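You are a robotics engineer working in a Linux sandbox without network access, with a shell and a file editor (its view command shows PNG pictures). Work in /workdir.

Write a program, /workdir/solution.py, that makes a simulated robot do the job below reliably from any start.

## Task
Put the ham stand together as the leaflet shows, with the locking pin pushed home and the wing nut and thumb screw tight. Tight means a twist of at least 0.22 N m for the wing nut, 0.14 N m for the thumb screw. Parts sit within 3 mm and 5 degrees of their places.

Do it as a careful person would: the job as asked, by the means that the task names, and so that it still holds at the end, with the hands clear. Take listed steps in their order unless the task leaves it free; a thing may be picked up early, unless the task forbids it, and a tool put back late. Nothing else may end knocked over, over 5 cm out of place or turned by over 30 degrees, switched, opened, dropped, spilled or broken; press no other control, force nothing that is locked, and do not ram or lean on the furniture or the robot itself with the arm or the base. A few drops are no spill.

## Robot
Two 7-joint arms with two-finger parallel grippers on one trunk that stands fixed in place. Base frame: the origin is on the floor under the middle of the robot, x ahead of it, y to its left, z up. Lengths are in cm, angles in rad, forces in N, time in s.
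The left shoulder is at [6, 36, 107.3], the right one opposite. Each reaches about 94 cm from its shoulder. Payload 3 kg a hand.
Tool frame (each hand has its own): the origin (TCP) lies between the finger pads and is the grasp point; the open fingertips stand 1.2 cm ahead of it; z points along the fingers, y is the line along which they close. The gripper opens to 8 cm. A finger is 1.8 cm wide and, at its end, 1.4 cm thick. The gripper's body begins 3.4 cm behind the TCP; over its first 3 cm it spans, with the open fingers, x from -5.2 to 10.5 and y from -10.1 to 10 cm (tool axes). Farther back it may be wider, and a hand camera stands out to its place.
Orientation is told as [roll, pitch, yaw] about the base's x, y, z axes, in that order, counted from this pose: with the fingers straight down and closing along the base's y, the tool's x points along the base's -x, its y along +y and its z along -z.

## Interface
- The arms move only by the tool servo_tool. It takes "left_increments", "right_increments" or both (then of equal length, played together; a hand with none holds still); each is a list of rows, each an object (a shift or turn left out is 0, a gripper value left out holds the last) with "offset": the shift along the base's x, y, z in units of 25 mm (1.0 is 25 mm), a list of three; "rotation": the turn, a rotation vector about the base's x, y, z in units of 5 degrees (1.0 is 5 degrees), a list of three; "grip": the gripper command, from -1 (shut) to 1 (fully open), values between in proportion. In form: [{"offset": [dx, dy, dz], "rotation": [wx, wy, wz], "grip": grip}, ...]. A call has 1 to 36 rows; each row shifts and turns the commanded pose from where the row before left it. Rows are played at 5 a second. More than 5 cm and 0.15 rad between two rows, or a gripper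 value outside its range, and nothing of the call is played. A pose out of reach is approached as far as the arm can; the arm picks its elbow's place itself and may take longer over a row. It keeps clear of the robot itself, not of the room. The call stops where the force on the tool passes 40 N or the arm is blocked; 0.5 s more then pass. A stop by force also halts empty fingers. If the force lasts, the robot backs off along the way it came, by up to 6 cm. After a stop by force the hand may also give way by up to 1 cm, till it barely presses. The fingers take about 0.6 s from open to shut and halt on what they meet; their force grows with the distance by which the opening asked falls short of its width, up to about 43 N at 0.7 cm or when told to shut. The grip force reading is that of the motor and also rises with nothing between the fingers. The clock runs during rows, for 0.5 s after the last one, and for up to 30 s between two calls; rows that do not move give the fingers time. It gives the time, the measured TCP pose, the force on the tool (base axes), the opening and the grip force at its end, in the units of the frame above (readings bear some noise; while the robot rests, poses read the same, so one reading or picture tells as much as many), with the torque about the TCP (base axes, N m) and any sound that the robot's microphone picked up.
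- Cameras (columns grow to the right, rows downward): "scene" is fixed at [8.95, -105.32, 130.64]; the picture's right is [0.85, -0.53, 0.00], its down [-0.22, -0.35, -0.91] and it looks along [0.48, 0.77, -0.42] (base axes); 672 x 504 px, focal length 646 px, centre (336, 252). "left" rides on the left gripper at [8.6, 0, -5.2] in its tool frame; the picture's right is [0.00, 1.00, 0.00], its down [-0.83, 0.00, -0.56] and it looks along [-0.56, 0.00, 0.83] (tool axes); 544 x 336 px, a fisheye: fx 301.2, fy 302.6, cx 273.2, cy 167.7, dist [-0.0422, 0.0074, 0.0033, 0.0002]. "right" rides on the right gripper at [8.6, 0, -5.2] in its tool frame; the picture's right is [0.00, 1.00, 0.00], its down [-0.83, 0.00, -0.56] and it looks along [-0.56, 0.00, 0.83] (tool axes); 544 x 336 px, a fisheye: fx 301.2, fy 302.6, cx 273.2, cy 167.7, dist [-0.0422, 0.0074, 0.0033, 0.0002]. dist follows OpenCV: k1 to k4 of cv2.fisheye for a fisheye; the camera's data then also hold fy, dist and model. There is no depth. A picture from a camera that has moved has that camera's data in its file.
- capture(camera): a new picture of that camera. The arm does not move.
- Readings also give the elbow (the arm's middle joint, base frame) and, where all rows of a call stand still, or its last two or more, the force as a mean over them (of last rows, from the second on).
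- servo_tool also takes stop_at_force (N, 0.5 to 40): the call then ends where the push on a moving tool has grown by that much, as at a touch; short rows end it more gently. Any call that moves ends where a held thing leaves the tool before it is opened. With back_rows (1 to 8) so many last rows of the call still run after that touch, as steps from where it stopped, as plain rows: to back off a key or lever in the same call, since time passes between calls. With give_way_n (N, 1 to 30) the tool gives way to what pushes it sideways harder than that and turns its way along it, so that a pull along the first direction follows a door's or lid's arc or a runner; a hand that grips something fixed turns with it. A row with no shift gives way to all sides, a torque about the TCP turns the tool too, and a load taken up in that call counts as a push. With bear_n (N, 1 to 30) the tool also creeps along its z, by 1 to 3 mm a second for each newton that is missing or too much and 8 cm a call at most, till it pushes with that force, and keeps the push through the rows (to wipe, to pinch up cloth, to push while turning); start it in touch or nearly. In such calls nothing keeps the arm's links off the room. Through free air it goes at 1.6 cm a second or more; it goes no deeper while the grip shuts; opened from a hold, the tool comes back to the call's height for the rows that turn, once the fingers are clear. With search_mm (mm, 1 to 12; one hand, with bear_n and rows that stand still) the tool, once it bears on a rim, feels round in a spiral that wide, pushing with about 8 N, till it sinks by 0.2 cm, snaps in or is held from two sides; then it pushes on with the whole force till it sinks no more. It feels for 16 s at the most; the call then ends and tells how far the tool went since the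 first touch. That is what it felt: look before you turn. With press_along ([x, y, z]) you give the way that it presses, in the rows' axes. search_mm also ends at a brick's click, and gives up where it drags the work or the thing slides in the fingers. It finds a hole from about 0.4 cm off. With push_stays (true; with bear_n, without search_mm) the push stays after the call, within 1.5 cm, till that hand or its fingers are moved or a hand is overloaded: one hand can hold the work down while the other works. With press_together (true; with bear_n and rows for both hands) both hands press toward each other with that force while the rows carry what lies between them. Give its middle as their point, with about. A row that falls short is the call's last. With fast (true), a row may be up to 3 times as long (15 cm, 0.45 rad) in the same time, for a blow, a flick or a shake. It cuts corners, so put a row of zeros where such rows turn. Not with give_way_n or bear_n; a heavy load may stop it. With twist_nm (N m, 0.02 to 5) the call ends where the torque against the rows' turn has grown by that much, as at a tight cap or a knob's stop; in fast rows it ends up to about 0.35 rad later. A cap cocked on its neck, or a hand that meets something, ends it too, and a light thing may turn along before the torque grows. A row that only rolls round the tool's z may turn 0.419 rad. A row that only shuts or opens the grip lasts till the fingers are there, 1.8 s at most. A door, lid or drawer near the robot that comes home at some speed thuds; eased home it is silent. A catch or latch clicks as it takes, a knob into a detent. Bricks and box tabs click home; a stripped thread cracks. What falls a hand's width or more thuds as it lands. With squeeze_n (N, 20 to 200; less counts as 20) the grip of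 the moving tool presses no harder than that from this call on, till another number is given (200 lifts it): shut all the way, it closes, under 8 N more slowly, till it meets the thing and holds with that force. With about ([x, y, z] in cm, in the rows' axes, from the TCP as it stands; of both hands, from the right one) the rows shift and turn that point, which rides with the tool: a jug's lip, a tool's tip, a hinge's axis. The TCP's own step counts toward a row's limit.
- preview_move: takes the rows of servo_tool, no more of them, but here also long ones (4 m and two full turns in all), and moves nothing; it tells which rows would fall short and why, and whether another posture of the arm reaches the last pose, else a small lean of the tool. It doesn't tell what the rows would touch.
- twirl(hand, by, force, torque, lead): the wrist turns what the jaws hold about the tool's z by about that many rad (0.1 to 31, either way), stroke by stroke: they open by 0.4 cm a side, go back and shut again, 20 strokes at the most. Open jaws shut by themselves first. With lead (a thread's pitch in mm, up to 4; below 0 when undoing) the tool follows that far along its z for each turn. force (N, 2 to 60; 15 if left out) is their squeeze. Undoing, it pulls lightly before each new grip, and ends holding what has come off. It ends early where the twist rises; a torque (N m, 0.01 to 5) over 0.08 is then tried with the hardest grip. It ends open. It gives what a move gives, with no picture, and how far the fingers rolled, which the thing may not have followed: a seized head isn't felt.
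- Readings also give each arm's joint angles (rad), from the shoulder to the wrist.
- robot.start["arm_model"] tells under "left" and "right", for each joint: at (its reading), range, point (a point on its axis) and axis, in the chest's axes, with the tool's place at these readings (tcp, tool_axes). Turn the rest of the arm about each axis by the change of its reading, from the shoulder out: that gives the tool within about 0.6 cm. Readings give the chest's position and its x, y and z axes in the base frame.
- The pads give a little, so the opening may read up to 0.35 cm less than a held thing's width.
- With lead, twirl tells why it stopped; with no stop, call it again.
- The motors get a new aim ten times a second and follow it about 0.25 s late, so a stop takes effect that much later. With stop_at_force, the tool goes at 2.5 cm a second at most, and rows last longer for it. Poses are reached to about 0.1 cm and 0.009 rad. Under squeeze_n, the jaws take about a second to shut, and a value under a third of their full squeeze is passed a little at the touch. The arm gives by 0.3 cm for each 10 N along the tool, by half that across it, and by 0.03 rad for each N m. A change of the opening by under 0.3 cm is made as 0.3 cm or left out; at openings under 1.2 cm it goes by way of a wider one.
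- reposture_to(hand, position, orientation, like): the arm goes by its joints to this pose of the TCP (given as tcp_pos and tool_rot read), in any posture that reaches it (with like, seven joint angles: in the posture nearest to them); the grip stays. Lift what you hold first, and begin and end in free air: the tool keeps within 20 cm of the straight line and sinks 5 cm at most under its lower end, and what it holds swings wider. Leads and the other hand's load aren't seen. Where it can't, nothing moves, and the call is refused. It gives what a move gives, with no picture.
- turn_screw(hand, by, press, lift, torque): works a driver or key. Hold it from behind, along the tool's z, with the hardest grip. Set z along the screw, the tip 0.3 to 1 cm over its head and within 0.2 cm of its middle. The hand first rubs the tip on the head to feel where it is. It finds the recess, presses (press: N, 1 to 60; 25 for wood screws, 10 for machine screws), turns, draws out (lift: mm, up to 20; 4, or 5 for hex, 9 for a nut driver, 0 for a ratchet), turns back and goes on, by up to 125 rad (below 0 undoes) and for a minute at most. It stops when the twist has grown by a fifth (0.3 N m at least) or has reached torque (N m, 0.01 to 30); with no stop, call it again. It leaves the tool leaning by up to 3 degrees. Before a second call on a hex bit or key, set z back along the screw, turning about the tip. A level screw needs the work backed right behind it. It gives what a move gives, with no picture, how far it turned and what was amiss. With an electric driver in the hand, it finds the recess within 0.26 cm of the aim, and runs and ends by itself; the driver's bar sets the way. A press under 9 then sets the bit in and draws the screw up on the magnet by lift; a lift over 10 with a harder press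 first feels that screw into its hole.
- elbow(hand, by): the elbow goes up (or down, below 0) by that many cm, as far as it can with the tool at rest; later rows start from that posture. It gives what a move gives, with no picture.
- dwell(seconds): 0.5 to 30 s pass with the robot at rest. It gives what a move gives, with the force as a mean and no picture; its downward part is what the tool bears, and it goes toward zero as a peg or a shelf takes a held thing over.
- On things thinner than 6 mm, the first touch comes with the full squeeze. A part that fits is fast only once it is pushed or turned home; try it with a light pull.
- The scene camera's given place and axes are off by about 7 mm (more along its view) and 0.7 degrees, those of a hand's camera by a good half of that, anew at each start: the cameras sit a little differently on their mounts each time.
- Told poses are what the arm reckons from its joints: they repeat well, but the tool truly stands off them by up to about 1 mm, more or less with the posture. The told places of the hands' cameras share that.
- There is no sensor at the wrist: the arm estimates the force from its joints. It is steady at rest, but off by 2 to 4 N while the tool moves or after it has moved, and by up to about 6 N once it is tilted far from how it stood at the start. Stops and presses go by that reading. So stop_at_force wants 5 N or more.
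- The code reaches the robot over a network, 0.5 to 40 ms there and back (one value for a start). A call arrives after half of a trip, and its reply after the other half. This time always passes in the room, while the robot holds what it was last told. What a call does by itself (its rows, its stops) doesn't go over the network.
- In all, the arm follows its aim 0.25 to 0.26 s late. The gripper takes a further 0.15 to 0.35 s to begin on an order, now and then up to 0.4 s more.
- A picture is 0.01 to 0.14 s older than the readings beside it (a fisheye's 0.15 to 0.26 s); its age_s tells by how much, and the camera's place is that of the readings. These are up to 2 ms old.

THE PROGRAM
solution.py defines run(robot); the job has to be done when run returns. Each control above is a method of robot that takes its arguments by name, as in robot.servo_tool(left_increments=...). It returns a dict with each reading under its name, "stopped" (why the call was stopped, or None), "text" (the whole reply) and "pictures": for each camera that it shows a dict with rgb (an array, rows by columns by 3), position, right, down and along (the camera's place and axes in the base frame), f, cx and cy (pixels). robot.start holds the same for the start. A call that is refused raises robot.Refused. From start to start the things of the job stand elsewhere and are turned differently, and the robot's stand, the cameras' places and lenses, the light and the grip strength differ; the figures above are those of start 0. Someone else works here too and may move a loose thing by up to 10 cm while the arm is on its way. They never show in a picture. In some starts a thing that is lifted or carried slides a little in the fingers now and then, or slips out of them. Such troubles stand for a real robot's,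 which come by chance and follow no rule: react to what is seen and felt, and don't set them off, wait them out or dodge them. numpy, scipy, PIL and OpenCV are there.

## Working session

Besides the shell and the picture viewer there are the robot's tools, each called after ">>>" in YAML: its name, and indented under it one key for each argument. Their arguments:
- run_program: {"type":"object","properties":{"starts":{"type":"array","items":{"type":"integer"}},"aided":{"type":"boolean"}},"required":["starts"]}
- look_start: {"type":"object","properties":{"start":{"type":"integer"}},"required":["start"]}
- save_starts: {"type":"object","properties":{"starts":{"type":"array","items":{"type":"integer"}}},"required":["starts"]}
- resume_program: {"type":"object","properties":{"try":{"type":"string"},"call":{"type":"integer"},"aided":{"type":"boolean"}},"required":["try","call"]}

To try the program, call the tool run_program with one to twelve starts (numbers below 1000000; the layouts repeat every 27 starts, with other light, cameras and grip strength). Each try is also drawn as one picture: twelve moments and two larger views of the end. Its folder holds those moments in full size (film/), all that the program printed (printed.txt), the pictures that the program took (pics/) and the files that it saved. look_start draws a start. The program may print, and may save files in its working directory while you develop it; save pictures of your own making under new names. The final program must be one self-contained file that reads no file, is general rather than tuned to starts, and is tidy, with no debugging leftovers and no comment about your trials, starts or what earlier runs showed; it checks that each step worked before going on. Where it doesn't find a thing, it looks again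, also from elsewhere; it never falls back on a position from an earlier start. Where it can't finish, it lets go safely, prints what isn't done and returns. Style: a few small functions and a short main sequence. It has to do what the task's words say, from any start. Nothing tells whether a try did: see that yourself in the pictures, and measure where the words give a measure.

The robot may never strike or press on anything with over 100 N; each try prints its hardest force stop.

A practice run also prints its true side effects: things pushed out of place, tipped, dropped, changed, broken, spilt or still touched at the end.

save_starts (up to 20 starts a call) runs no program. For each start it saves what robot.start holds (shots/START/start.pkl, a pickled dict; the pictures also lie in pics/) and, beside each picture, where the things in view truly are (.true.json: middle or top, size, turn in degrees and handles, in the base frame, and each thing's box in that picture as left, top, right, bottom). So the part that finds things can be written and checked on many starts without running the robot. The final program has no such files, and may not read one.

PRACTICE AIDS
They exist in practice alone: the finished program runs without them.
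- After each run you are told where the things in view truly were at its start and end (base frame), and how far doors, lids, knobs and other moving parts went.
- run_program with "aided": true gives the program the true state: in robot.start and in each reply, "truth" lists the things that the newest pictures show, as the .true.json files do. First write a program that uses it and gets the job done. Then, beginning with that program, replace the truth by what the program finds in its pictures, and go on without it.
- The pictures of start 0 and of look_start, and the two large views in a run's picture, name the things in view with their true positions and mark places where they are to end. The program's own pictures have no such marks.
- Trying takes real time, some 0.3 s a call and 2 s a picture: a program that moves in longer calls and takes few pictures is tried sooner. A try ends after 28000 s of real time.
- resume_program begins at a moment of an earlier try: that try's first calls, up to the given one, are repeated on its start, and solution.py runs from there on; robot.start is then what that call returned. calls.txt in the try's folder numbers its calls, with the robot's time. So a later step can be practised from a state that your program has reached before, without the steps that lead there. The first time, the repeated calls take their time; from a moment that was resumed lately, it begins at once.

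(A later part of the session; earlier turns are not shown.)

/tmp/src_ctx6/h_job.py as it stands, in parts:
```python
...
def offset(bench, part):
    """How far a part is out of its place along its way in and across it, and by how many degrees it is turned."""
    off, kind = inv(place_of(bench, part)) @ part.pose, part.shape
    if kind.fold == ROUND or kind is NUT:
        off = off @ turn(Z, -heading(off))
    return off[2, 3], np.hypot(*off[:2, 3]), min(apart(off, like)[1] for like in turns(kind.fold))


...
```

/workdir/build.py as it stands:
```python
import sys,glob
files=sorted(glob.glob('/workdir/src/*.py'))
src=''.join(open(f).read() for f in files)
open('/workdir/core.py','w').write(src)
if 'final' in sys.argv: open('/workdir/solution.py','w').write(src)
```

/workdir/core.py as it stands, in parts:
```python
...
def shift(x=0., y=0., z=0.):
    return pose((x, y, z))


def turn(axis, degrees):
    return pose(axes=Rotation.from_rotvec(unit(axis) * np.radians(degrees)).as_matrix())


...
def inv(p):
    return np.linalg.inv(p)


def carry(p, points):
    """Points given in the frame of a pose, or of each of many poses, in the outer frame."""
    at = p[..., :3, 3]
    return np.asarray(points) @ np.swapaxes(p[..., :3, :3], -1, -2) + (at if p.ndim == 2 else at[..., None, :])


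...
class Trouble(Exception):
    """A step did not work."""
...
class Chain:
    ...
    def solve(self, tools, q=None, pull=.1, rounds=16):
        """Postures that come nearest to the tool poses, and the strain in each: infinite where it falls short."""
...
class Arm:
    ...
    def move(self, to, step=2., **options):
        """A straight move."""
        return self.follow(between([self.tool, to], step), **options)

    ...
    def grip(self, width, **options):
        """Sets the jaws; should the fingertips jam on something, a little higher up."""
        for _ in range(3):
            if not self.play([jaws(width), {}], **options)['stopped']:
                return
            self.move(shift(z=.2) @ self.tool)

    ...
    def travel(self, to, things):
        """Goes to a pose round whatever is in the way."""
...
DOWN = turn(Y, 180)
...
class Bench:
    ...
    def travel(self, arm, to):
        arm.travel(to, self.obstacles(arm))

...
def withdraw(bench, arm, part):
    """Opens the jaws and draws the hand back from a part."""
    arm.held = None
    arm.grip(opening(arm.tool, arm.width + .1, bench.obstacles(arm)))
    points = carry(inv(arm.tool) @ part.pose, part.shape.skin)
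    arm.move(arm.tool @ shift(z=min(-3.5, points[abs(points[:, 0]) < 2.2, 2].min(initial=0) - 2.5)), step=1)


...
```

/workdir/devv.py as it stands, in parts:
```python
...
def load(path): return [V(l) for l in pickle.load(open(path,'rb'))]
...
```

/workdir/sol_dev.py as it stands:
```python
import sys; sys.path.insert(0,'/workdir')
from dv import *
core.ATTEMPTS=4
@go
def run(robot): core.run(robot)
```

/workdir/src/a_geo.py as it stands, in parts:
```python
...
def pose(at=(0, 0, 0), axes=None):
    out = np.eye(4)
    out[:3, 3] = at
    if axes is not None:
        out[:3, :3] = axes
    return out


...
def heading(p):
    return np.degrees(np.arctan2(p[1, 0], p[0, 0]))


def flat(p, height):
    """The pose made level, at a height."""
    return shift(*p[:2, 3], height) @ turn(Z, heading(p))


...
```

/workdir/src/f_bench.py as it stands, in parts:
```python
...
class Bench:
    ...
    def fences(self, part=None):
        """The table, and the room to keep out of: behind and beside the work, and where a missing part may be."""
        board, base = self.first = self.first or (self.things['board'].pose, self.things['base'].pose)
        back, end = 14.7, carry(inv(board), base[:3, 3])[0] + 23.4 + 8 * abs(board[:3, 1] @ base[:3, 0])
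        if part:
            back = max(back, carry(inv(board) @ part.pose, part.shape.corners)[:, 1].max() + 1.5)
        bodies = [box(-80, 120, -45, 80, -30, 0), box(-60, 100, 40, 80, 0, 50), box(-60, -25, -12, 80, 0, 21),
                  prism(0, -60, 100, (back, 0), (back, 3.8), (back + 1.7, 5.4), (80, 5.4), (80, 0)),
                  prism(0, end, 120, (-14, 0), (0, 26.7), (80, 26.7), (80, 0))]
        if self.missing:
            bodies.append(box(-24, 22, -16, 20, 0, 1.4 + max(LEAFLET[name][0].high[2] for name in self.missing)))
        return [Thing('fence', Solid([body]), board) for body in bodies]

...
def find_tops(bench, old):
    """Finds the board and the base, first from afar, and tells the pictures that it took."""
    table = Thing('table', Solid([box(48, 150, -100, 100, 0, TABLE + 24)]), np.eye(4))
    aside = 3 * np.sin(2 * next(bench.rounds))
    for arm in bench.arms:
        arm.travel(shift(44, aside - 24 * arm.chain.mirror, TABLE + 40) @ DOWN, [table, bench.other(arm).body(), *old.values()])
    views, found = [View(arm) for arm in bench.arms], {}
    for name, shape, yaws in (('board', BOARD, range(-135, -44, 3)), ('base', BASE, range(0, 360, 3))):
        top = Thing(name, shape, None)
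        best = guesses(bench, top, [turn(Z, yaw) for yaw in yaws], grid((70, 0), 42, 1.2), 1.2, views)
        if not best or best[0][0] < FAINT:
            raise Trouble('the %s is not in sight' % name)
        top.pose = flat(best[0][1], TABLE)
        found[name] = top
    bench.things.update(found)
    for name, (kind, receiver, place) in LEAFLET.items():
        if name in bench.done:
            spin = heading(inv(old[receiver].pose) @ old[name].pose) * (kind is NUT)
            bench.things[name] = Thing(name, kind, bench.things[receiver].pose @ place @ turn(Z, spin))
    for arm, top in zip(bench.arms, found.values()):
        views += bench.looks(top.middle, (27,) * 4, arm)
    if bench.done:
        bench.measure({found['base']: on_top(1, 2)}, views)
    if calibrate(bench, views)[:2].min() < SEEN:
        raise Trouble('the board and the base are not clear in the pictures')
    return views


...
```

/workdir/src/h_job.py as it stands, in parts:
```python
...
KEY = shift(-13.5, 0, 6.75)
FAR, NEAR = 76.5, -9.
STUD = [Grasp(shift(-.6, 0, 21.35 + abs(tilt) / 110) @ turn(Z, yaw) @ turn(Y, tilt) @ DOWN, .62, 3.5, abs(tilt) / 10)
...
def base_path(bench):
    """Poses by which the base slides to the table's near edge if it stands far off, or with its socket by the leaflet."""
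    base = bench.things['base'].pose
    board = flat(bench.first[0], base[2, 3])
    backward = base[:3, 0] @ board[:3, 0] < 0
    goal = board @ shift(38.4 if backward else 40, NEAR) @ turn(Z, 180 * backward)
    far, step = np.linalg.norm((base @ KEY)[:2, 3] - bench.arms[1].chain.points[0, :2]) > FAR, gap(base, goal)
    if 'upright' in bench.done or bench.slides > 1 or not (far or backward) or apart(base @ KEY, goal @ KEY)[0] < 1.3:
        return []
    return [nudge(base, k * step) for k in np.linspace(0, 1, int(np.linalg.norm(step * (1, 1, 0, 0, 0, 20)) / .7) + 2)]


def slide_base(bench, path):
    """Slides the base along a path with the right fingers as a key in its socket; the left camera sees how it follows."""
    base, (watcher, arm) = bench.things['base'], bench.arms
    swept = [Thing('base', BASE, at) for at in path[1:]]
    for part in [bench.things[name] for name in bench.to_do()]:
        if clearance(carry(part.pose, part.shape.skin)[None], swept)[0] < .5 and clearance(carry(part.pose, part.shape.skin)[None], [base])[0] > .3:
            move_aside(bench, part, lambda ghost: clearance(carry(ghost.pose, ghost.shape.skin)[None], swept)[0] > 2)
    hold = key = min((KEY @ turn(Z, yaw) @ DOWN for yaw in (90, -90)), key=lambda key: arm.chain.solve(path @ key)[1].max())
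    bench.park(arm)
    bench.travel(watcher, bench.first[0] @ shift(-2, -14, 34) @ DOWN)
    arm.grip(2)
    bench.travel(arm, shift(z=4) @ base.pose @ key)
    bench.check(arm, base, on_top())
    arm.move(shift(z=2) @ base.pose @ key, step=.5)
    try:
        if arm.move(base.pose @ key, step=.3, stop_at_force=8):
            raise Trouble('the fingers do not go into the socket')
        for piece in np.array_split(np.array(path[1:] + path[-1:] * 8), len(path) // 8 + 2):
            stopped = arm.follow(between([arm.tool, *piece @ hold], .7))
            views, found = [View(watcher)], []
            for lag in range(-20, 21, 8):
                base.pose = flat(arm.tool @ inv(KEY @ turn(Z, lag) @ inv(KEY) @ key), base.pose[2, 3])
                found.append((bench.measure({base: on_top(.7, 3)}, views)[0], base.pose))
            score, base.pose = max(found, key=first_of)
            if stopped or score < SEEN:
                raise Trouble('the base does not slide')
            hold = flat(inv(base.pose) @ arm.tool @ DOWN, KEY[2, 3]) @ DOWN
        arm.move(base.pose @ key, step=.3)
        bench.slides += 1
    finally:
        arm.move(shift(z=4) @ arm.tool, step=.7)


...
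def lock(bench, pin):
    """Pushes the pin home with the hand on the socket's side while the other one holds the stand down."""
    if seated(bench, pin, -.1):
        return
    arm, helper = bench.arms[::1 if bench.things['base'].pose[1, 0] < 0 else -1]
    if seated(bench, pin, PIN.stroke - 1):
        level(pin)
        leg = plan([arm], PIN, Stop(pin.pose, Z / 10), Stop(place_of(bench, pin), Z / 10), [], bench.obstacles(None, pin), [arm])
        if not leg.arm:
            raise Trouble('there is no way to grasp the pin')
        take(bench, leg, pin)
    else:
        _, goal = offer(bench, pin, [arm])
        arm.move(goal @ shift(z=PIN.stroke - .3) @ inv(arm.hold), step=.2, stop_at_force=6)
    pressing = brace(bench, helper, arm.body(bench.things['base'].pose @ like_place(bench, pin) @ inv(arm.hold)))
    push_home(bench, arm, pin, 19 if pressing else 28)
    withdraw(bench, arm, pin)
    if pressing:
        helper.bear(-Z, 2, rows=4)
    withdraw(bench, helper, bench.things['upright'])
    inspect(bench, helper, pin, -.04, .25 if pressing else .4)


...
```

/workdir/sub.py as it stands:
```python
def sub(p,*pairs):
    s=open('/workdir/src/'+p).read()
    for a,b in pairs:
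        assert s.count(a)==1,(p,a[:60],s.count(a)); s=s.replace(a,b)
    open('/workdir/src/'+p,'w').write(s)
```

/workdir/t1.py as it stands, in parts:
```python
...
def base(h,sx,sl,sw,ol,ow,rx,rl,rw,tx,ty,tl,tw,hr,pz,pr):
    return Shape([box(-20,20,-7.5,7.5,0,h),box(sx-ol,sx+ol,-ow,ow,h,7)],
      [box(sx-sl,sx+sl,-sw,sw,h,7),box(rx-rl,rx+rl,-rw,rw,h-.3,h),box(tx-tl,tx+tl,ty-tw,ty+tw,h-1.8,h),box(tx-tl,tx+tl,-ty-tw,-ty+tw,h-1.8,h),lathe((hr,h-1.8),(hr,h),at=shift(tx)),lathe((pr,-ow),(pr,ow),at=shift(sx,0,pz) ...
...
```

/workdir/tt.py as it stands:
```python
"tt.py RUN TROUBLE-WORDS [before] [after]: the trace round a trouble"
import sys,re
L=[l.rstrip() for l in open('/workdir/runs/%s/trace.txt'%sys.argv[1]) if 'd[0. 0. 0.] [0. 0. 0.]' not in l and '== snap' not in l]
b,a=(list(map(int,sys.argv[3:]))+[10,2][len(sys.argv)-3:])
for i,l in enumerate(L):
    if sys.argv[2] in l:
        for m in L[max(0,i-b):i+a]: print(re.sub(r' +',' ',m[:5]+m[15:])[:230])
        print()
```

```bash
cd /workdir; grep -n "^UNSEEN\|SEEN.*=" src/d_see.py | head -3; grep -l "slide_base" runs/*/trace.txt | tr '\n' ' '; cat > q.py <<'E'
from harness import *
for f in sorted(glob.glob('runs/*/trace.txt')):
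  if 'slide_base' not in open(f).read() or f<'runs/033': continue
  run=f.split('/')[1]
  try: L=pickle.load(open('runs/%s/log.pkl'%run,'rb'))
  except Exception as e: print(run,e); continue
  out=[];last=None
  for i,l in enumerate(L[:70]):
    t=[t for t in l['truth'] if 'base' in t['name']]; brd=l['things'].get('board')
    if not t or brd is None: continue
    t=t[0]; b=shift(*t['centre'][:2],80)@turn(Z,t['yaw'])
    if 'base' in l['things'] and l['things']['base'][:3,0]@b[:3,0]<0: b=b@turn(Z,180)
    feet=carry(inv(brd)@b,np.array([(-13.5,0,0),(-17.5,-5.5,0),(-17.5,5.5,0),(17.5,5.5,0),(17.5,-5.5,0)]))[:,1]
    s='%.1f/%.1f/%.1f y%.0f'%(feet[0],feet[1:3].min(),feet[3:].min(),t['yaw'])
    key=(round(t['centre'][0],1),t['yaw'])
    if key!=last: out.append(s); last=key
  print(run,' | '.join(out[:8]))
E
python q.py 2>&1 | cut -c1-260
```

```text
5:FAINT, UNSEEN, SEEN, SURE = .22, .26, .32, .42
runs/030_start1/trace.txt runs/030_start2/trace.txt runs/031_start1/trace.txt runs/031_start2/trace.txt runs/033_start2/trace.txt runs/034_start110/trace.txt runs/035_start112/trace.txt runs/035_start133/trace.txt runs/036_start154/trace.txt runs/043_start245/trace.txt runs/043_start265/trace.txt runs/043_start274/trace.txt runs/043_start295/trace.txt 033_start2 [Errno 2] No such file or directory: 'runs/033_start2/log.pkl'
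034_start110 [Errno 2] No such file or directory: 'runs/034_start110/log.pkl'
035_start112 [Errno 2] No such file or directory: 'runs/035_start112/log.pkl'
035_start133 [Errno 2] No such file or directory: 'runs/035_start133/log.pkl'
036_start154 [Errno 2] No such file or directory: 'runs/036_start154/log.pkl'
043_start245 1.7/-3.7/-4.7 y92 | -2.2/-7.9/-6.6 y88 | -7.6/-13.6/-9.3 y83 | -10.0/-16.0/-11.7 y83 | -9.7/-15.5/-13.0 y86 | -22.6/-26.7/-36.9 y73 | -22.7/-26.8/-37.0 y73 | -8.7/-10.8/-31.4 y-126
043_start265 4.6/0.2/-8.0 y104 | 0.5/-4.5/-8.7 y97 | -5.0/-10.3/-12.1 y93 | -8.3/-13.9/-13.8 y90 | -8.7/-14.2/-14.1 y90
043_start274 -6.2/-11.6/-12.3 y91 | -8.1/-13.7/-13.1 y89 | -8.9/-14.5/-13.9 y89 | -9.5/-15.1/-13.9 y88
043_start295 6.2/0.8/0.6 y90 | 0.5/-5.4/-1.7 y84 | -5.9/-12.0/-6.0 y80 | -9.7/-15.5/-13.1 y86 | -9.9/-15.5/-14.9 y89 | -10.1/-15.7/-15.1 y89
```

```bash
cd /workdir; for r in 265 295; do echo == $r; python tt.py 043_start$r "pin is not" 22 22 | grep -v "travel\|arm left\|arm right" | cut -c1-200; done
```

```text
== 265
 200 bear right 10 [-0.41 -0.07 0.07] [ 0.3 -0. -0. ] [[-1.2, -2.0, -1.1], [6.0, -1.3, -0.5]] [4.94 0.11 0.2 ]
 201 bear right 10 [-0.17 -0.02 0.01] [ 0.1 -0. -0.2] [[-2.7, -2.0, -1.0], [9.6, 0.0, -0.1]] [4.77 0.12 0.3 ]
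 202 bear right 15 [-0.41 0.02 0.03] [-0.1 -0.1 0.1] [[-3.6, -1.9, -1.1], [11.9, 0.6, 0.1]] [4.36 0.13 0.32]
 203 bear right 15 [-0.25 -0.03 0.02] [-0. -0.1 -0.1] [[-3.7, -1.9, -1.2], [12.2, -0.6, -1.0]] [4.11 0.15 0.45]
 204 bear right 19 [-0.73 -0.03 -0.04] [ 0.1 0.1 -0.2] [[-4.7, -1.9, -1.2], [10.9, 1.3, -0.6]] [3.38 0.13 0.46]
 205 bear right 19 [-0.81 0.01 0. ] [-0. -0. 0.1] [[-4.8, -1.9, -1.1], [11.2, 2.2, -1.3]] [2.57 0.13 0.38]
 206 bear right 19 [-0.89 0.01 0.02] [-0. -0.1 -0. ] [[-4.8, -1.9, -1.1], [11.7, 2.0, -1.1]] [1.68 0.13 0.48]
 207 bear right 19 [-0.72 0.01 0.01] [ 0. -0. 0.1] [[-4.8, -1.9, -1.2], [11.2, 0.7, -1.3]] [0.96 0.14 0.43]
 208 bear right 19 [-0.91 -0.03 -0.03] [ 0. 0.1 -0.1] [[-4.9, -1.9, -1.2], [10.4, 1.8, -1.5]] [0.05 0.13 0.38]
 209 bear right 19 [-0.56 -0.09 0.03] [-0.1 -0.2 -0.2] [[-10.9, -1.7, -1.9], [15.7, 0.7, -2.7]] [-0.51 0.19 0.62]
 210 bear right 19 [-0.1 -0.01 0.01] [-0. -0.1 -0.1] [[-13.3, -1.4, -1.5], [18.5, -0.1, -3.3]] [-0.6 0.18 0.78]
 211 bear right 24 [-0.19 -0.06 -0.03] [-0. -0.1 -0. ] [[-17.2, -2.1, -2.1], [23.5, -0.4, -4.3]] [-0.79 0.21 0.87]
 212 bear right 28 [-0.22 -0.07 0.05] [-0. -0.2 -0.1] [[-20.7, -0.8, -1.8], [26.8, -1.9, -4.8]] [-1.01 0.28 1.05]
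 218 fit@inspect v50 base 0.57 d[-0.27 -0.17 0.03] [ 0. 0.1 -0.4] e[0.1 0.1 0. ]
 224 fit@inspect v51 pin 0.62 d[ 0.58 0.13 -0.41] [ 0.2 -0.9 1.4] e[-0. 0.1 -0.2]
 224 fit@inspect v51 base 0.57 d[-0. 0. -0.] [ 0. 0. -0.] e[0.1 0.1 0. ]
 227 fit@inspect v52 pin 0.56 d[ 0.69 0.13 -0.18] [ 1.7 -1.6 2. ] e[ 0.1 0.1 -0. ]
 227 fit@inspect v52 base 0.56 d[ 0.02 0.01 -0.02] [-0. -0. 0.] e[0.1 0.1 0. ]
 227 Trouble: the pin is not in its place
 227 at run:1799 work:1790 install:9 install:1775 lock:1617 inspect:1462
 230 stock ('pin',)
 264 fit@find_tops v62 base 0.58 d[-0.09 0.15 0.03] [ 0.1 -0. 0. ] e[0.1 0.1 0. ]
 264 cal [0.5 0.58 0.6 ] boa bas[0.1 0.1 0. ] upr[-0. 0. 0.1]

== 295
 254 bear right 19 [-0.45 0. 0.04] [-0. -0.1 -0.1] [[-6.3, 2.0, -0.7], [14.8, -0.9, 0.5]] [3.45 0.16 0.68]
 255 bear right 19 [-0.46 -0.02 -0.02] [0. 0.1 0.1] [[-6.1, 1.9, -0.6], [14.4, -1.3, 1.7]] [2.99 0.14 0.62]
 256 bear right 19 [-0.43 0.02 0. ] [0. 0. 0.] [[-6.2, 1.9, -0.6], [15.2, -1.3, 1.8]] [2.56 0.14 0.62]
 257 bear right 19 [-0.37 -0.01 0. ] [-0. -0.1 -0.1] [[-6.1, 1.8, -0.4], [15.2, -1.1, 1.2]] [2.19 0.13 0.74]
 258 bear right 19 [-0.51 0.03 -0.06] [ 0. 0.2 -0. ] [[-5.6, 1.7, -0.9], [15.4, -0.5, 2.4]] [1.68 0.11 0.51]
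 259 bear right 19 [-0.35 0.01 0.03] [-0. -0.1 0.1] [[-6.1, 1.8, -0.6], [15.2, -1.3, 1.9]] [1.33 0.12 0.62]
 260 bear right 19 [-0.41 0. 0.01] [0. 0. 0.] [[-6.0, 1.8, -0.8], [14.8, -1.7, 2.0]] [0.92 0.12 0.62]
 261 bear right 19 [-0.41 0. 0.01] [0. 0. 0.] [[-6.0, 1.6, -0.6], [14.5, -1.0, 2.6]] [0.51 0.13 0.62]
 262 bear right 19 [-0.51 0.02 -0.02] [0. 0. 0.] [[-5.7, 1.5, -0.7], [14.8, -1.0, 1.5]] [-0. 0.12 0.62]
 263 bear right 19 [-0.27 -0.01 -0.01] [ 0. 0. -0.1] [[-6.4, 1.9, -0.5], [16.8, -1.2, 1.6]] [-0.27 0.11 0.62]
 264 bear right 19 [-0.14 -0.04 -0.01] [-0. -0.1 0. ] [[-8.5, 2.4, -0.6], [19.3, -2.7, 1.1]] [-0.41 0.08 0.74]
 265 bear right 24 [-0.21 -0.04 0.01] [-0. -0.2 -0.1] [[-12.4, 2.6, -1.5], [22.1, -2.9, -0.3]] [-0.62 0.08 0.91]
 266 bear right 28 [-0.39 -0.05 0.01] [ 0.1 0.1 -0.1] [[-15.8, 5.2, -1.2], [24.5, -3.0, -2.3]] [-1.01 0.12 0.81]
 267 bear right 28 [-0.25 -0.02 0.05] [-0.1 -0.1 -0.3] [[-16.3, 5.2, -1.3], [25.4, -3.4, -2.1]] [-1.26 0.15 1.01]
 273 fit@inspect v63 base 0.44 d[-0.06 -0.15 0.01] [-0.1 -0. -1.1] e[ 0.2 0. -0. ]
 279 fit@inspect v64 pin 0.33 d[ 0.12 -0.01 -0.09] [-0.6 0.1 1.1] e[-0.8 0. 0.1]
 279 fit@inspect v64 base 0.43 d[-0.24 0.04 0.02] [ 0. -0.1 0.8] e[-0. 0. -0.]
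 282 fit@inspect v65 pin 0.37 d[ 0.15 -0.01 -0.06] [-0.3 -0.2 1.3] e[-0.7 0. 0.1]
 282 fit@inspect v65 base 0.44 d[-0.01 -0.01 0.01] [ 0.1 0. -0. ] e[-0.1 0. 0. ]
 282 Trouble: the pin is not in its place
 282 at run:1799 work:1790 install:9 install:1775 lock:1617 inspect:1462
 286 stock ('pin',)
 319 fit@find_tops v75 base 0.52 d[-0.03 0.02 -0.01] [-0. -0. 0.1] e[-0.1 0.1 -0. ]
 319 cal [0.49 0.52 0.53] boa bas[-0.1 0.1 -0. ] upr[-0. 0. 0.1]
```

```bash
cd /workdir; cat > p.py <<'E'
from sub import sub
sub('h_job.py',
('''FAR, NEAR = 76.5, -9.''','''FAR, NEAR, PLAY = 76.5, -9.2, 17'''),
('''    """Slides the base along a path with the right fingers as a key in its socket; the left camera sees how it follows."""''',
'''    """Slides the base along a path with the right fingers as a key in its socket; the left camera sees how it lags.

    The key is turned ahead by its play, and it is shut before it comes out, lest the base should hang on it.
    """
    def key(lag=0.):
        return KEY @ turn(Z, yaw + lag) @ DOWN
'''),
('''    hold = key = min((KEY @ turn(Z, yaw) @ DOWN for yaw in (90, -90)), key=lambda key: arm.chain.solve(path @ key)[1].max())
''','''    yaw = min((90, -90), key=lambda yaw: arm.chain.solve(path @ KEY @ turn(Z, yaw) @ DOWN)[1].max())
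    lag = PLAY * np.sign((inv(path[0] @ KEY) @ path[-1] @ KEY)[1, 3])
'''),
('''    bench.travel(arm, shift(z=4) @ base.pose @ key)
''','''    bench.travel(arm, shift(z=4) @ base.pose @ key())
'''),
('''    arm.move(shift(z=2) @ base.pose @ key, step=.5)
''','''    arm.move(shift(z=2) @ base.pose @ key(), step=.5)
'''),
('''        if arm.move(base.pose @ key, step=.3, stop_at_force=8):''','''        if arm.move(base.pose @ key(), step=.3, stop_at_force=8):'''),
('''*piece @ hold], .7))''','''*piece @ key(lag)], .7))'''),
('''            for lag in range(-20, 21, 8):
                base.pose = flat(arm.tool @ inv(KEY @ turn(Z, lag) @ inv(KEY) @ key), base.pose[2, 3])
''','''            for guess in range(-24, 25, 6):
                base.pose = flat(arm.tool @ inv(key(guess)), base.pose[2, 3])
'''),
('''            hold = flat(inv(base.pose) @ arm.tool @ DOWN, KEY[2, 3]) @ DOWN
        arm.move(base.pose @ key, step=.3)
        bench.slides += 1
    finally:
''','''            lag = heading(arm.tool @ inv(base.pose @ key()))
        bench.slides += 1
    finally:
        arm.grip(0)
'''),
('''    withdraw(bench, helper, bench.things['upright'])
''','''    withdraw(bench, helper, bench.things['upright'])
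    pin.pose = pin.pose @ shift(z=max(0, -offset(bench, pin)[0]))
'''))
E
python p.py; python build.py; grep -n "def heading" -A4 src/a_geo.py; grep -n "def flat" -A4 src/a_geo.py; cat sol_pin.py; cat smoke.py | head -60
```

```text
72:def heading(p):
73-    return np.degrees(np.arctan2(p[1, 0], p[0, 0]))
74-
75-
76-def flat(p, height):
76:def flat(p, height):
77-    """The pose made level, at a height."""
78-    return shift(*p[:2, 3], height) @ turn(Z, heading(p))
79-
80-
import sys; sys.path.insert(0,'/workdir')
from dv import *
core.ATTEMPTS=4
_t=Bench.to_do
Bench.to_do=lambda b:sorted(_t(b),key=lambda n:n not in('upright','pin'))
class Done(BaseException): pass
_i=core.install
def install(b,name):
    _i(b,name)
    if name=='pin': b.park_both(); raise Done
core.install=install
@go
def run(robot):
    try: core.run(robot)
    except Done: pass
"offline smoke test of solution.py through the dv wrapper: smoke.py START"
import sys,os; sys.path.insert(0,'/workdir')
s=int(sys.argv[1]); os.makedirs('/tmp/w_start%d'%s,exist_ok=True); os.chdir('/tmp/w_start%d'%s)
from fake import *
import warnings; warnings.simplefilter('ignore')
core.rough_fit=lambda*a:0
_s=core.seize
def seize(b,arm,p,g): arm.robot.r.want=g.width; _s(b,arm,p,g)
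core.seize=seize
_f=Fake.servo_tool
def servo(s,**k):
    if k.get('bear_n') and 'bench' in CUR:
        for a in CUR['bench'].arms:
            if a.held and a.side+'_increments' in k and a.held.name in('pin','wing nut','thumb screw'):
                d=offset(CUR['bench'],a.held)[0]-dict(p=0,w=.9,t=.8)[a.held.name[0]]
                for _ in range(4): _f(s,**{a.side+'_increments':[dict(offset=list(np.array(k['press_along'])*d/10))]})
    return _f(s,**k)
Fake.servo_tool=servo
import dv
Arm.twist=lambda a,n:float(n==2)
core.take_stock=lambda b,*a:b.things or (seed(b,s%27),b.fences())
exec(open('/workdir/solution.py').read()); run(Fake(s%27))
```

```bash
cd /workdir; export OMP_NUM_THREADS=1; cp sol_dev.py solution.py; (time python smoke.py 2) 2>&1 | tail -6; grep -c . /tmp/w_start2/trace.txt; grep "Trouble\|slide" /tmp/w_start2/trace.txt | head -8 | cut -c1-150; cp sol_pin.py solution.py
```

```text
449 The ham stand is together.
449 clock 0 real 87

real	1m29.777s
user	1m29.197s
sys	0m0.456s
383
  11    0    1     fit@slide_base v1 base 0.50 d[0. 0. 0.] [0. 0. 0.] e
  11    0    1     fit@slide_base v1 base 0.50 d[0. 0. 0.] [0. 0. 0.] e
  11    0    1     fit@slide_base v1 base 0.50 d[0. 0. 0.] [0. 0. 0.] e
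  11    0    1     fit@slide_base v1 base 0.50 d[0. 0. 0.] [0. 0. 0.] e
  11    0    1     fit@slide_base v1 base 0.50 d[0. 0. 0.] [0. 0. 0.] e
  11    0    1     fit@slide_base v1 base 0.50 d[0. 0. 0.] [0. 0. 0.] e
  11    0    1     fit@slide_base v1 base 0.50 d[0. 0. 0.] [0. 0. 0.] e
  11    0    1     fit@slide_base v1 base 0.50 d[0. 0. 0.] [0. 0. 0.] e
```

>>> run_program:
  starts: [245,265,274,295,282]
  aided: true

```text
start 245: the program ran to its end; ended at 740 s after 304 calls; force stops 1, the hardest at 40 N; side effects: none; picture: runs/044_start245/film.png
truly, at the start (base frame, cm): ham stand base middle [67.2, -17.7, 83.5], turned 92.0 degrees; upright arm middle [77.8, 29.6, 92.4], turned 104.0 degrees; locking pin middle [60.6, 17.0, 83.2], turned -90.0 degrees; cradle block middle [76.4, 17.5, 83.6], turned -90.0 degrees; cradle block middle [76.4, 9.5, 83.6], turned -90.0 degrees; steel spike middle [69.5, 7.5, 82.9], turned -90.0 degrees; drip dish middle [58.7, 32.5, 82.4], turned -90.0 degrees; hoof collar middle [67.0, 26.5, 85.3], turned -90.0 degrees; brass washer middle [58.5, 11.3, 82.4], turned -90.0 degrees; wing nut middle [52.8, 11.1, 81.1], turned -179.0 degrees; thumb screw middle [63.0, 7.5, 82.5], turned -90.0 degrees; ham stand parts board middle [66.5, 22.0, 81.7], turned -90.0 degrees; coffee pot middle [64.0, 53.0, 90.0], turned -40.0 degrees; ball of churro dough middle [85.8, -29.7, 82.2], turned 180.0 degrees; small clay dish middle [90.0, -10.0, 81.8], turned 180.0 degrees; ball of churro dough middle [93.0, -29.7, 82.3], turned -180.0 degrees
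truly, at the end (base frame, cm): ham stand base middle [56.4, -16.8, 83.5], turned 90.0 degrees; upright arm middle [56.4, -27.9, 92.0], turned 90.0 degrees; locking pin middle [58.9, -30.2, 85.2], turned 91.0 degrees; cradle block middle [76.4, 17.5, 83.6], turned -90.0 degrees; cradle block middle [76.4, 9.5, 83.6], turned -90.0 degrees; steel spike middle [69.5, 7.5, 82.9], turned -90.0 degrees; drip dish middle [58.7, 32.5, 82.4], turned -90.0 degrees; hoof collar middle [67.0, 26.5, 85.3], turned -90.0 degrees; brass washer middle [58.5, 11.2, 82.4], turned -90.0 degrees; wing nut middle [52.8, 11.1, 81.1], turned -179.0 degrees; thumb screw middle [63.0, 7.5, 82.5], turned -90.0 degrees; coffee pot middle [64.0, 53.0, 90.0], turned -40.0 degrees; leaflet middle [67.6, -62.2, 93.3], turned -86.0 degrees
92 Trouble: the base does not slide
304 clock 740 real 1150

start 265: the program ran to its end; ended at 538 s after 227 calls; force stops 0; side effects: none; picture: runs/044_start265/film.png
truly, at the start (base frame, cm): ham stand base middle [68.6, -13.3, 83.5], turned 104.0 degrees; upright arm middle [75.0, 37.1, 92.4], turned -90.0 degrees; locking pin middle [60.7, 22.0, 83.2], turned -90.0 degrees; cradle block middle [76.4, 22.5, 83.6], turned -90.0 degrees; cradle block middle [76.4, 14.5, 83.6], turned -90.0 degrees; steel spike middle [69.5, 12.5, 82.9], turned -90.0 degrees; drip dish middle [55.9, 31.7, 82.4], turned 178.0 degrees; hoof collar middle [67.0, 31.5, 85.3], turned -90.0 degrees; brass washer middle [58.5, 16.2, 82.4], turned -90.0 degrees; wing nut middle [76.1, 28.9, 82.1], turned 171.0 degrees; thumb screw middle [63.0, 12.5, 82.5], turned -90.0 degrees; ham stand parts board middle [66.5, 27.0, 81.7], turned -90.0 degrees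; coffee pot middle [64.0, 58.0, 90.0], turned -40.0 degrees; ripe tomato middle [84.7, 18.0, 82.4], turned -150.0 degrees; ripe tomato middle [90.1, 25.2, 82.5], turned -120.0 degrees; clay dish on the table middle [90.0, 36.0, 81.8], turned 180.0 degrees
truly, at the end (base frame, cm): ham stand base middle [57.0, -11.4, 83.5], turned 94.0 degrees; upright arm middle [57.7, -22.5, 92.0], turned 94.0 degrees; locking pin middle [60.4, -24.6, 85.2], turned 95.0 degrees; cradle block middle [76.4, 22.5, 83.6], turned -90.0 degrees; cradle block middle [76.4, 14.5, 83.6], turned -90.0 degrees; steel spike middle [69.5, 12.5, 82.9], turned -90.0 degrees; drip dish middle [55.9, 31.7, 82.4], turned 178.0 degrees; hoof collar middle [67.0, 31.5, 85.3], turned -90.0 degrees; brass washer middle [58.5, 16.2, 82.4], turned -90.0 degrees; wing nut middle [76.1, 28.9, 82.1], turned 171.0 degrees; thumb screw middle [63.0, 12.5, 82.5], turned -90.0 degrees; coffee pot middle [64.0, 58.0, 90.0], turned -40.0 degrees; leaflet middle [64.6, -59.9, 93.3], turned -88.0 degrees
227 clock 538 real 841

start 274: the program ran to its end; ended at 734 s after 314 calls; force stops 0; side effects: none; picture: runs/044_start274/film.png
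truly, at the start (base frame, cm): ham stand base middle [60.0, -12.5, 83.5], turned 91.0 degrees; upright arm middle [75.0, 37.1, 92.4], turned -90.0 degrees; locking pin middle [60.7, 22.0, 83.2], turned -90.0 degrees; cradle block middle [76.4, 22.5, 83.6], turned -90.0 degrees; cradle block middle [76.4, 14.5, 83.6], turned -90.0 degrees; steel spike middle [69.5, 12.5, 82.9], turned -90.0 degrees; drip dish middle [58.7, 37.5, 82.4], turned -90.0 degrees; hoof collar middle [67.0, 31.5, 85.3], turned -90.0 degrees; brass washer middle [58.5, 16.2, 82.4], turned -90.0 degrees; wing nut middle [55.0, 16.8, 82.1], turned 94.0 degrees; thumb screw middle [63.0, 12.5, 82.5], turned -90.0 degrees; ham stand parts board middle [66.5, 27.0, 81.7], turned -90.0 degrees; ball of churro dough middle [85.8, -24.7, 82.2], turned 180.0 degrees; coffee pot middle [64.0, 58.0, 90.0], turned -40.0 degrees; leaflet middle [65.5, -58.1, 93.3], turned -95.0 degrees
truly, at the end (base frame, cm): ham stand base middle [56.6, -11.8, 83.5], turned 92.0 degrees; upright arm middle [57.0, -23.0, 92.0], turned 92.0 degrees; locking pin middle [59.6, -25.2, 85.2], turned 92.0 degrees; cradle block middle [76.4, 22.5, 83.6], turned -90.0 degrees; cradle block middle [76.4, 14.5, 83.6], turned -90.0 degrees; steel spike middle [69.5, 12.5, 82.9], turned -90.0 degrees; drip dish middle [58.7, 37.5, 82.4], turned -90.0 degrees; hoof collar middle [67.0, 31.5, 85.3], turned -90.0 degrees; brass washer middle [58.5, 16.2, 82.4], turned -90.0 degrees; wing nut middle [55.0, 16.8, 82.1], turned 94.0 degrees; thumb screw middle [63.0, 12.5, 82.5], turned -90.0 degrees; coffee pot middle [64.0, 58.0, 90.0], turned -40.0 degrees; leaflet middle [65.5, -58.1, 93.3], turned -95.0 degrees
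160 Trouble: the upright does not go down
314 clock 734 real 1165

start 295: the program ran to its end; ended at 552 s after 234 calls; force stops 0; side effects: none; picture: runs/044_start295/film.png
truly, at the start (base frame, cm): ham stand base middle [72.0, -28.9, 83.5], turned 90.0 degrees; upright arm middle [75.0, 22.1, 92.4], turned -90.0 degrees; locking pin middle [60.7, 7.0, 83.2], turned -90.0 degrees; cradle block middle [76.4, 7.5, 83.6], turned -90.0 degrees; cradle block middle [76.4, -0.5, 83.6], turned -90.0 degrees; steel spike middle [69.5, -2.5, 82.9], turned -90.0 degrees; drip dish middle [55.9, 21.6, 82.4], turned -81.0 degrees; hoof collar middle [67.0, 16.5, 85.3], turned -90.0 degrees; brass washer middle [58.5, 1.2, 82.4], turned -90.0 degrees; wing nut middle [55.7, 10.0, 82.1], turned 1.0 degrees; thumb screw middle [63.0, -2.5, 82.5], turned -90.0 degrees; ham stand parts board middle [66.5, 12.0, 81.7], turned -90.0 degrees; ball of churro dough middle [85.8, -39.7, 82.2], turned 180.0 degrees; coffee pot middle [64.0, 43.0, 90.0], turned -40.0 degrees; ripe tomato middle [84.7, 3.0, 82.4], turned -150.0 degrees; small clay dish middle [90.0, -20.0, 81.8], turned 180.0 degrees
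truly, at the end (base frame, cm): ham stand base middle [56.1, -26.7, 83.5], turned 90.0 degrees; upright arm middle [56.1, -37.8, 92.0], turned 89.0 degrees; locking pin middle [58.6, -40.1, 85.2], turned 91.0 degrees; cradle block middle [76.4, 7.5, 83.6], turned -90.0 degrees; cradle block middle [76.4, -0.5, 83.6], turned -90.0 degrees; steel spike middle [69.5, -2.5, 82.9], turned -90.0 degrees; drip dish middle [55.9, 21.6, 82.4], turned -81.0 degrees; hoof collar middle [67.0, 16.5, 85.3], turned -90.0 degrees; brass washer middle [58.5, 1.2, 82.4], turned -90.0 degrees; wing nut middle [55.7, 10.0, 82.1], turned 1.0 degrees; thumb screw middle [63.0, -2.5, 82.5], turned -90.0 degrees; coffee pot middle [64.0, 43.0, 90.0], turned -40.0 degrees
234 clock 552 real 912

start 282: the program ran to its end; ended at 450 s after 199 calls; force stops 0; side effects: none; picture: runs/044_start282/film.png
truly, at the start (base frame, cm): ham stand base middle [74.7, -20.3, 83.5], turned -89.0 degrees; upright arm middle [85.0, 32.1, 92.4], turned -90.0 degrees; locking pin middle [70.7, 17.0, 83.2], turned -90.0 degrees; cradle block middle [86.4, 17.5, 83.6], turned -90.0 degrees; cradle block middle [86.4, 9.5, 83.6], turned -90.0 degrees; steel spike middle [79.5, 7.5, 82.9], turned -90.0 degrees; drip dish middle [68.7, 32.5, 82.4], turned -90.0 degrees; hoof collar middle [77.4, 32.2, 85.3], turned -95.0 degrees; brass washer middle [68.5, 11.2, 82.4], turned -90.0 degrees; wing nut middle [80.0, 13.0, 82.1], turned 70.0 degrees; thumb screw middle [73.0, 7.5, 82.5], turned -90.0 degrees; ham stand parts board middle [76.5, 22.0, 81.7], turned -90.0 degrees; coffee pot middle [74.0, 53.0, 90.0], turned -40.0 degrees
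truly, at the end (base frame, cm): ham stand base middle [74.7, -20.3, 83.5], turned -89.0 degrees; upright arm middle [74.6, -9.2, 92.0], turned -90.0 degrees; locking pin middle [72.1, -6.9, 85.2], turned -89.0 degrees; cradle block middle [86.4, 17.4, 83.6], turned -90.0 degrees; cradle block middle [86.4, 9.4, 83.6], turned -90.0 degrees; steel spike middle [79.5, 7.5, 82.9], turned -90.0 degrees; drip dish middle [68.8, 32.5, 82.4], turned -90.0 degrees; hoof collar middle [77.5, 32.2, 85.3], turned -95.0 degrees; brass washer middle [68.5, 11.2, 82.4], turned -90.0 degrees; wing nut middle [80.0, 13.0, 82.1], turned 70.0 degrees; thumb screw middle [73.0, 7.5, 82.5], turned -90.0 degrees
199 clock 450 real 744
```

```bash
cd /workdir; python tt.py 044_start245 "does not slide" 8 4 | cut -c1-200; python tt.py 044_start274 "does not go down" 16 3 | cut -c1-200;  cat > q.py <<'E'
from harness import *
for f in sorted(glob.glob('runs/044*/trace.txt')):
  if 'slide_base' not in open(f).read(): continue
  run=f.split('/')[1]
  L=pickle.load(open('runs/%s/log.pkl'%run,'rb'))
  out=[];last=None
  for i,l in enumerate(L[:70]):
    t=[t for t in l['truth'] if 'base' in t['name']]; brd=l['things'].get('board')
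    if not t or brd is None: continue
    t=t[0]; b=shift(*t['centre'][:2],80)@turn(Z,t['yaw'])
    if 'base' in l['things'] and l['things']['base'][:3,0]@b[:3,0]<0: b=b@turn(Z,180)
    feet=carry(inv(brd)@b,np.array([(-13.5,0,0),(-17.5,-5.5,0),(-17.5,5.5,0),(17.5,5.5,0),(17.5,-5.5,0)]))[:,1]
    cor=carry(inv(brd)@b,np.array([(20,7.5,0),(20,-7.5,0)]))[:,0].min()
    s='v%d %.1f/%.1f/%.1f y%.0f c%.1f'%(i,feet[0],feet[1:3].min(),feet[3:].min(),t['yaw'],cor)
    key=(round(t['centre'][0],1),t['yaw'])
    if key!=last: out.append(s); last=key
  print(run,' | '.join(out[:8]))
E
python q.py 2>&1 | cut -c1-300
```

```text
 87 fit@slide_base v25 base 0.46 d[ 0.82 -0.02 -0.03] [-0. -0.1 -3.7] e[-0.1 0. -0. ]
 87 fit@slide_base v25 base 0.45 d[-0.58 -0.1 -0.02] [ 0. -0. 2.4] e[-0. 0. -0.]
 87 fit@slide_base v25 base 0.46 d[-2. 0.02 0.02] [ 0. -0. 8.4] e[-0.1 0. -0. ]
 88 [88 servo_tool] stopped in row 5 (right hand): the force on the tool passed its limit at 40 N (the readings are from after the stop); the commanded pose is now the measured one
 90 fit@slide_base v26 base 0.48 d[ 0.91 -0.04 -0.03] [ 0.1 0.1 -3.6] e[-0. -0. -0.1]
 90 fit@slide_base v26 base 0.49 d[-0.51 -0.12 0.01] [-0.1 -0.1 2.3] e[-0. -0. -0.1]
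 90 fit@slide_base v26 base 0.48 d[-1.92 0.02 0.02] [-0. -0. 8.3] e[-0. -0. -0.]
 91 shut right 0.0 29.6 [-1.8, 0.4, 1.2]
 92 Trouble: the base does not slide
 92 at run:1807 work:1794 slide_base:1532
 92 arm left [ 51.8 23.7 114. ] [-0. -0. -1.] [-0.021, -0.272, 0.257, 2.178, 0.077, 1.232, -1.361]
 92 arm right [ 61.9 -30.7 90.8] [ 0. -0. -1.] [-0.093, 0.272, 0.188, 2.176, -0.08, 0.698, -0.141]

 125 INSTALL upright
 125 pick upright left cost 0.9 w3.00 at [ 1.1 0. 19.19] z [-0.26 0. -0.97] to [ 58. -25. 81.]
 130 fit@check v36 upright 0.62 d[ 0.01 0.01 -0.03] [-0.1 0. -0.1] e[ 0. -0. 0.1]
 139 shut left 2.99 23.8 [0.9, 0.2, 0.9]
 142 fit@refit_held v37 upright 0.56 d[ 0. -0.01 0.03] [ 0.2 -0. -0.3] e[-0. -0.1 0.1]
 142 held 2.99 tilt 15
 146 fit@refit_held v38 upright 0.46 d[-0. -0.04 0.01] [ 0.2 -0. 0.3] e[-0.1 -0.1 0. ]
 146 fit@align v38 base 0.57 d[-0.02 0.05 0. ] [ 0. 0. -0.1] e[-0.1 -0. 0. ]
 149 fit@refit_held v39 upright 0.47 d[0. 0.01 0. ] [-0. 0. 0.] e[-0.1 -0.2 0.1]
 149 fit@refit_held v39 upright 0.53 d[-0. 0.24 0.06] [ 0.4 0.2 -0.3] e[-0.1 0.1 0.2]
 149 fit@align v39 base 0.57 d[-0.02 -0.07 0. ] [0. 0. 0.] e[-0.1 -0.1 0. ]
 156 [156 servo_tool] stopped in row 4 (left hand): force;
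 157 bear left 5 [-0.01 0.01 0. ] [ 0. -0.1 0. ] [[0.4, 2.0, 2.8]] [6.07 0.12 0.23]
 158 [158 servo_tool] the left tool went since the first touch: [-0.1, -0.03, -0.06]
 158 bear left 6 3 [-0.13 0. -0.09] [ 0.1 -0.3 1.6] [[2.7, 3.1, 4.9]] [5.98 0.11 1.58]
 159 [159 servo_tool] stopped in row 4 (left hand): force;
 160 Trouble: the upright does not go down
 160 at run:1807 work:1798 install:9 install:1783 stand_in:1482 lower:1363
 160 arm left [ 57.2 -24.5 107. ] [ 0.01 -0.26 -0.97] [0.298, 0.965, 1.028, 1.028, -0.674, 1.258, -0.405]

044_start245 v2 1.6/-3.8/-4.8 y92 c19.2 | v25 -2.9/-8.3/-9.5 y92 c19.3 | v26 -4.7/-10.1/-10.7 y91 c19.2 | v43 -8.0/-13.4/-14.0 y91 c18.9 | v44 -9.7/-15.2/-15.2 y90 c18.8
044_start265 v2 4.6/0.2/-8.0 y104 c19.5 | v22 0.2/-3.8/-14.6 y108 c18.7 | v23 -4.5/-9.1/-15.8 y101 c18.0 | v24 -7.9/-13.0/-16.0 y95 c17.8 | v25 -8.3/-13.5/-15.9 y94 c17.8 | v50 -8.6/-13.8/-16.3 y94 c18.0
044_start274 v2 -6.3/-11.7/-12.4 y91 c19.1 | v22 -8.8/-14.1/-15.9 y93 c18.4 | v23 -8.9/-14.2/-16.0 y93 c18.3 | v67 -9.4/-14.8/-16.0 y92 c18.5
044_start295 v2 6.3/0.8/0.7 y90 c20.9 | v22 1.1/-4.5/-3.9 y89 c20.2 | v23 -3.1/-8.6/-8.6 y90 c19.5 | v24 -7.3/-12.8/-12.8 y90 c18.8 | v25 -10.1/-15.6/-15.6 y90 c18.4 | v51 -10.3/-15.8/-15.9 y90 c18.7
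```

```bash
cd /workdir; export OMP_NUM_THREADS=1; cat > p.py <<'E'
from sub import sub
sub('h_job.py',
('''FAR, NEAR, PLAY = 76.5, -9.2, 17''','''FAR, NEAR, PLAY = 76.5, -9.1, 8'''),
('''    goal = board @ shift(38.4 if backward else 40, NEAR) @ turn(Z, 180 * backward)
''','''    goal = board @ shift(38.4 if backward else 40, NEAR + .35) @ turn(Z, 178.5 if backward else 1.5)
'''))
sub('f_bench.py',
('''        board, base = self.first = self.first or (self.things['board'].pose, self.things['base'].pose)
''','''        board, base = self.first or (self.things['board'].pose, self.things['base'].pose)
'''),
('''        raise Trouble('the board and the base are not clear in the pictures')
''','''        raise Trouble('the board and the base are not clear in the pictures')
    bench.first = bench.first or [top.pose for top in found.values()]
'''))
E
python p.py; sed -i 's/FAR, NEAR, PLAY = 76.5, -9.1, 8/FAR, NEAR, PLAY = 76.5, -8.75, 8/; s/NEAR + .35/NEAR/' src/h_job.py; python build.py; grep -n "NEAR" src/*.py *.py | grep -v "^core\|^p.py" | cut -c1-170; grep -n "fences()" *.py | grep -v ^core | cut -c1-140; cat t15.py
```

```text
src/d_see.py:69:        profile = np.mean([cv2.remap(self.image, line, None, cv2.INTER_LINEAR, borderMode=cv2.BORDER_REPLICATE) for line in lines], 0)
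src/d_see.py:99:            crest = np.all([slope >= cv2.remap(slope, *(grid + k * across).astype(np.float32), cv2.INTER_LINEAR) for k in (1, -1)], 0)
src/h_job.py:11:FAR, NEAR, PLAY = 76.5, -8.75, 8
src/h_job.py:61:    goal = board @ shift(38.4 if backward else 40, NEAR) @ turn(Z, 178.5 if backward else 1.5)
smoke.py:21:core.take_stock=lambda b,*a:b.things or (seed(b,s%27),b.fences())
t15.py:36:    robot=Fake(s); bench=Bench(robot); t0=time.time(); CUR.update(txt='',s=s,bench=bench); seed(bench,s); bench.fences()
x10.py:10:    robot=Fake(s); b=Bench(robot); seed(b,s); b.fences()
x13.py:5:    robot=Fake(s); b=Bench(robot); seed(b,s); b.fences(); board=flat(b.first[0],80.0)
x7.py:5:    robot=Fake(int(s)); bench=Bench(robot); seed(bench,int(s)); bench.fences()
"offline: the whole job on the kinematic stand-in.  t15.py all|fir,sec LAYOUTS ; env FAR, NOISE"
from fake import *
import contextlib,warnings; warnings.simplefilter('ignore')
core.rough_fit=lambda*a:0
core.FAR=float(os.environ.get('FAR',core.FAR)); NOISE=int(os.environ.get('NOISE',1))
def wrap(name,pre=None,post=None):
    f=getattr(core,name)
    def g(*a,**k):
        if pre: pre(*a,**k)
        r=f(*a,**k)
        return post and post(r,*a,**k) or r
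    setattr(core,name,g)
def say(t): CUR['txt']+=t
tilt=lambda arm:np.degrees(np.arccos(-arm.tool[2,2].clip(-1,1)))
wrap('seize',lambda bench,arm,part,grasp:setattr(arm.robot,'want',grasp.width))
wrap('pick',lambda bench,leg,part:say(leg.arm.side[0]+('[%s]'%part.name[:3] if part.name!=CUR['name'] else '')),lambda r,bench,leg,part:say('%.0f%s'%(tilt(leg.arm),'(%.0f)'%leg.cost if leg.cost>7 else '')))
wrap('slide_base',lambda *a:say(' SLIDE'))
wrap('brace',None,lambda r,b,arm,k:say('H%.0f%s'%(tilt(arm),'p'*(arm.width<.1))))
wrap('turning_room',None,lambda r,*a:say('T%s%d'%(r[0].side[0],r[2])))
Fake.twirl=lambda s,**k:dict(s.s,stopped='twist',text='twist')
def _ins(r,b,arm,p,*a,**k):
    if p.shape is NUT and CUR['strokes']: p.pose=place_of(b,p)@turn(Z,CUR['spin'])
wrap('inspect',None,_ins)
wrap('wring',lambda arm,t:say('W%s%.0f'%(arm.side[0],tilt(arm))))
def bear(arm,way,n,**k):
    if arm.held and arm.held.shape is NUT: arm.move(shift(z=-.7)@arm.tool)
    if arm.held and arm.held.shape is PIN: arm.move(shift(*way*offset(CUR['bench'],arm.held)[0])@arm.tool)
Arm.bear=bear
Arm.twist=lambda arm,n:1. if n==2 else 0
_roll=Arm.roll
def roll(arm,deg,*a,**k):
    _roll(arm,min(deg,10) if CUR["strokes"]>2 else deg,*a,**k); b=CUR['bench']; p=b.things[CUR['name']]; CUR['strokes']+=deg>0
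    if CUR['strokes']>2 and deg>10: return 'torque'
Arm.roll=roll
for s in map(int,sys.argv[2:]):
    robot=Fake(s); bench=Bench(robot); t0=time.time(); CUR.update(txt='',s=s,bench=bench); seed(bench,s); bench.fences()
    rng=np.random.default_rng(s+100*NOISE)
    if NOISE:
        for t in bench.things.values(): t.nudge(rng.normal(size=6)*((.05,.05,.03,.005,.005,.01) if t.name in LEAFLET else (.05,.05,.02,0,0,.002)))
    for n in ['base']+list(LEAFLET):
        CUR.update(name=n,strokes=0,spin=float(os.environ.get('SPIN',rng.uniform(0,180))))
        for attempt in range(2):
          try:
            if n=='base': base_path(bench) and core.slide_base(bench,base_path(bench))
            elif n[:3] in sys.argv[1] or sys.argv[1]=='all': 
                say(' '+n[:3]+':')
                if cornered(bench,bench.things[n]):
                    say('SHOVE'); shove_board(bench); B=bench.things['board']
                    for t in [B]+[bench.things[m] for m in bench.to_do() if bench.things[m].middle[2]>82]: t.pose=shift(2.2)@t.pose
                install(bench,n)
            break
          except Trouble as e:
            say('FAIL(%s@%s)'%(str(e)[:40],'/'.join(f.name for f in traceback.extract_tb(sys.exc_info()[2])[2:] if f.name not in 'g')))
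            open('/tmp/fail_%d_%s.pkl'%(s,n[:3]),'wb').write(dumps((bench,robot.s))); let_go(bench)
            if 'no way to grasp' in str(e): break
        if n!='base' and n not in bench.done: bench.things[n].pose=place_of(bench,bench.things[n]); bench.done.append(n)
    for a in bench.arms: bench.park(a)
    print(s,'%.0fs'%(time.time()-t0),CUR['txt'],flush=True); LOG.clear()
```

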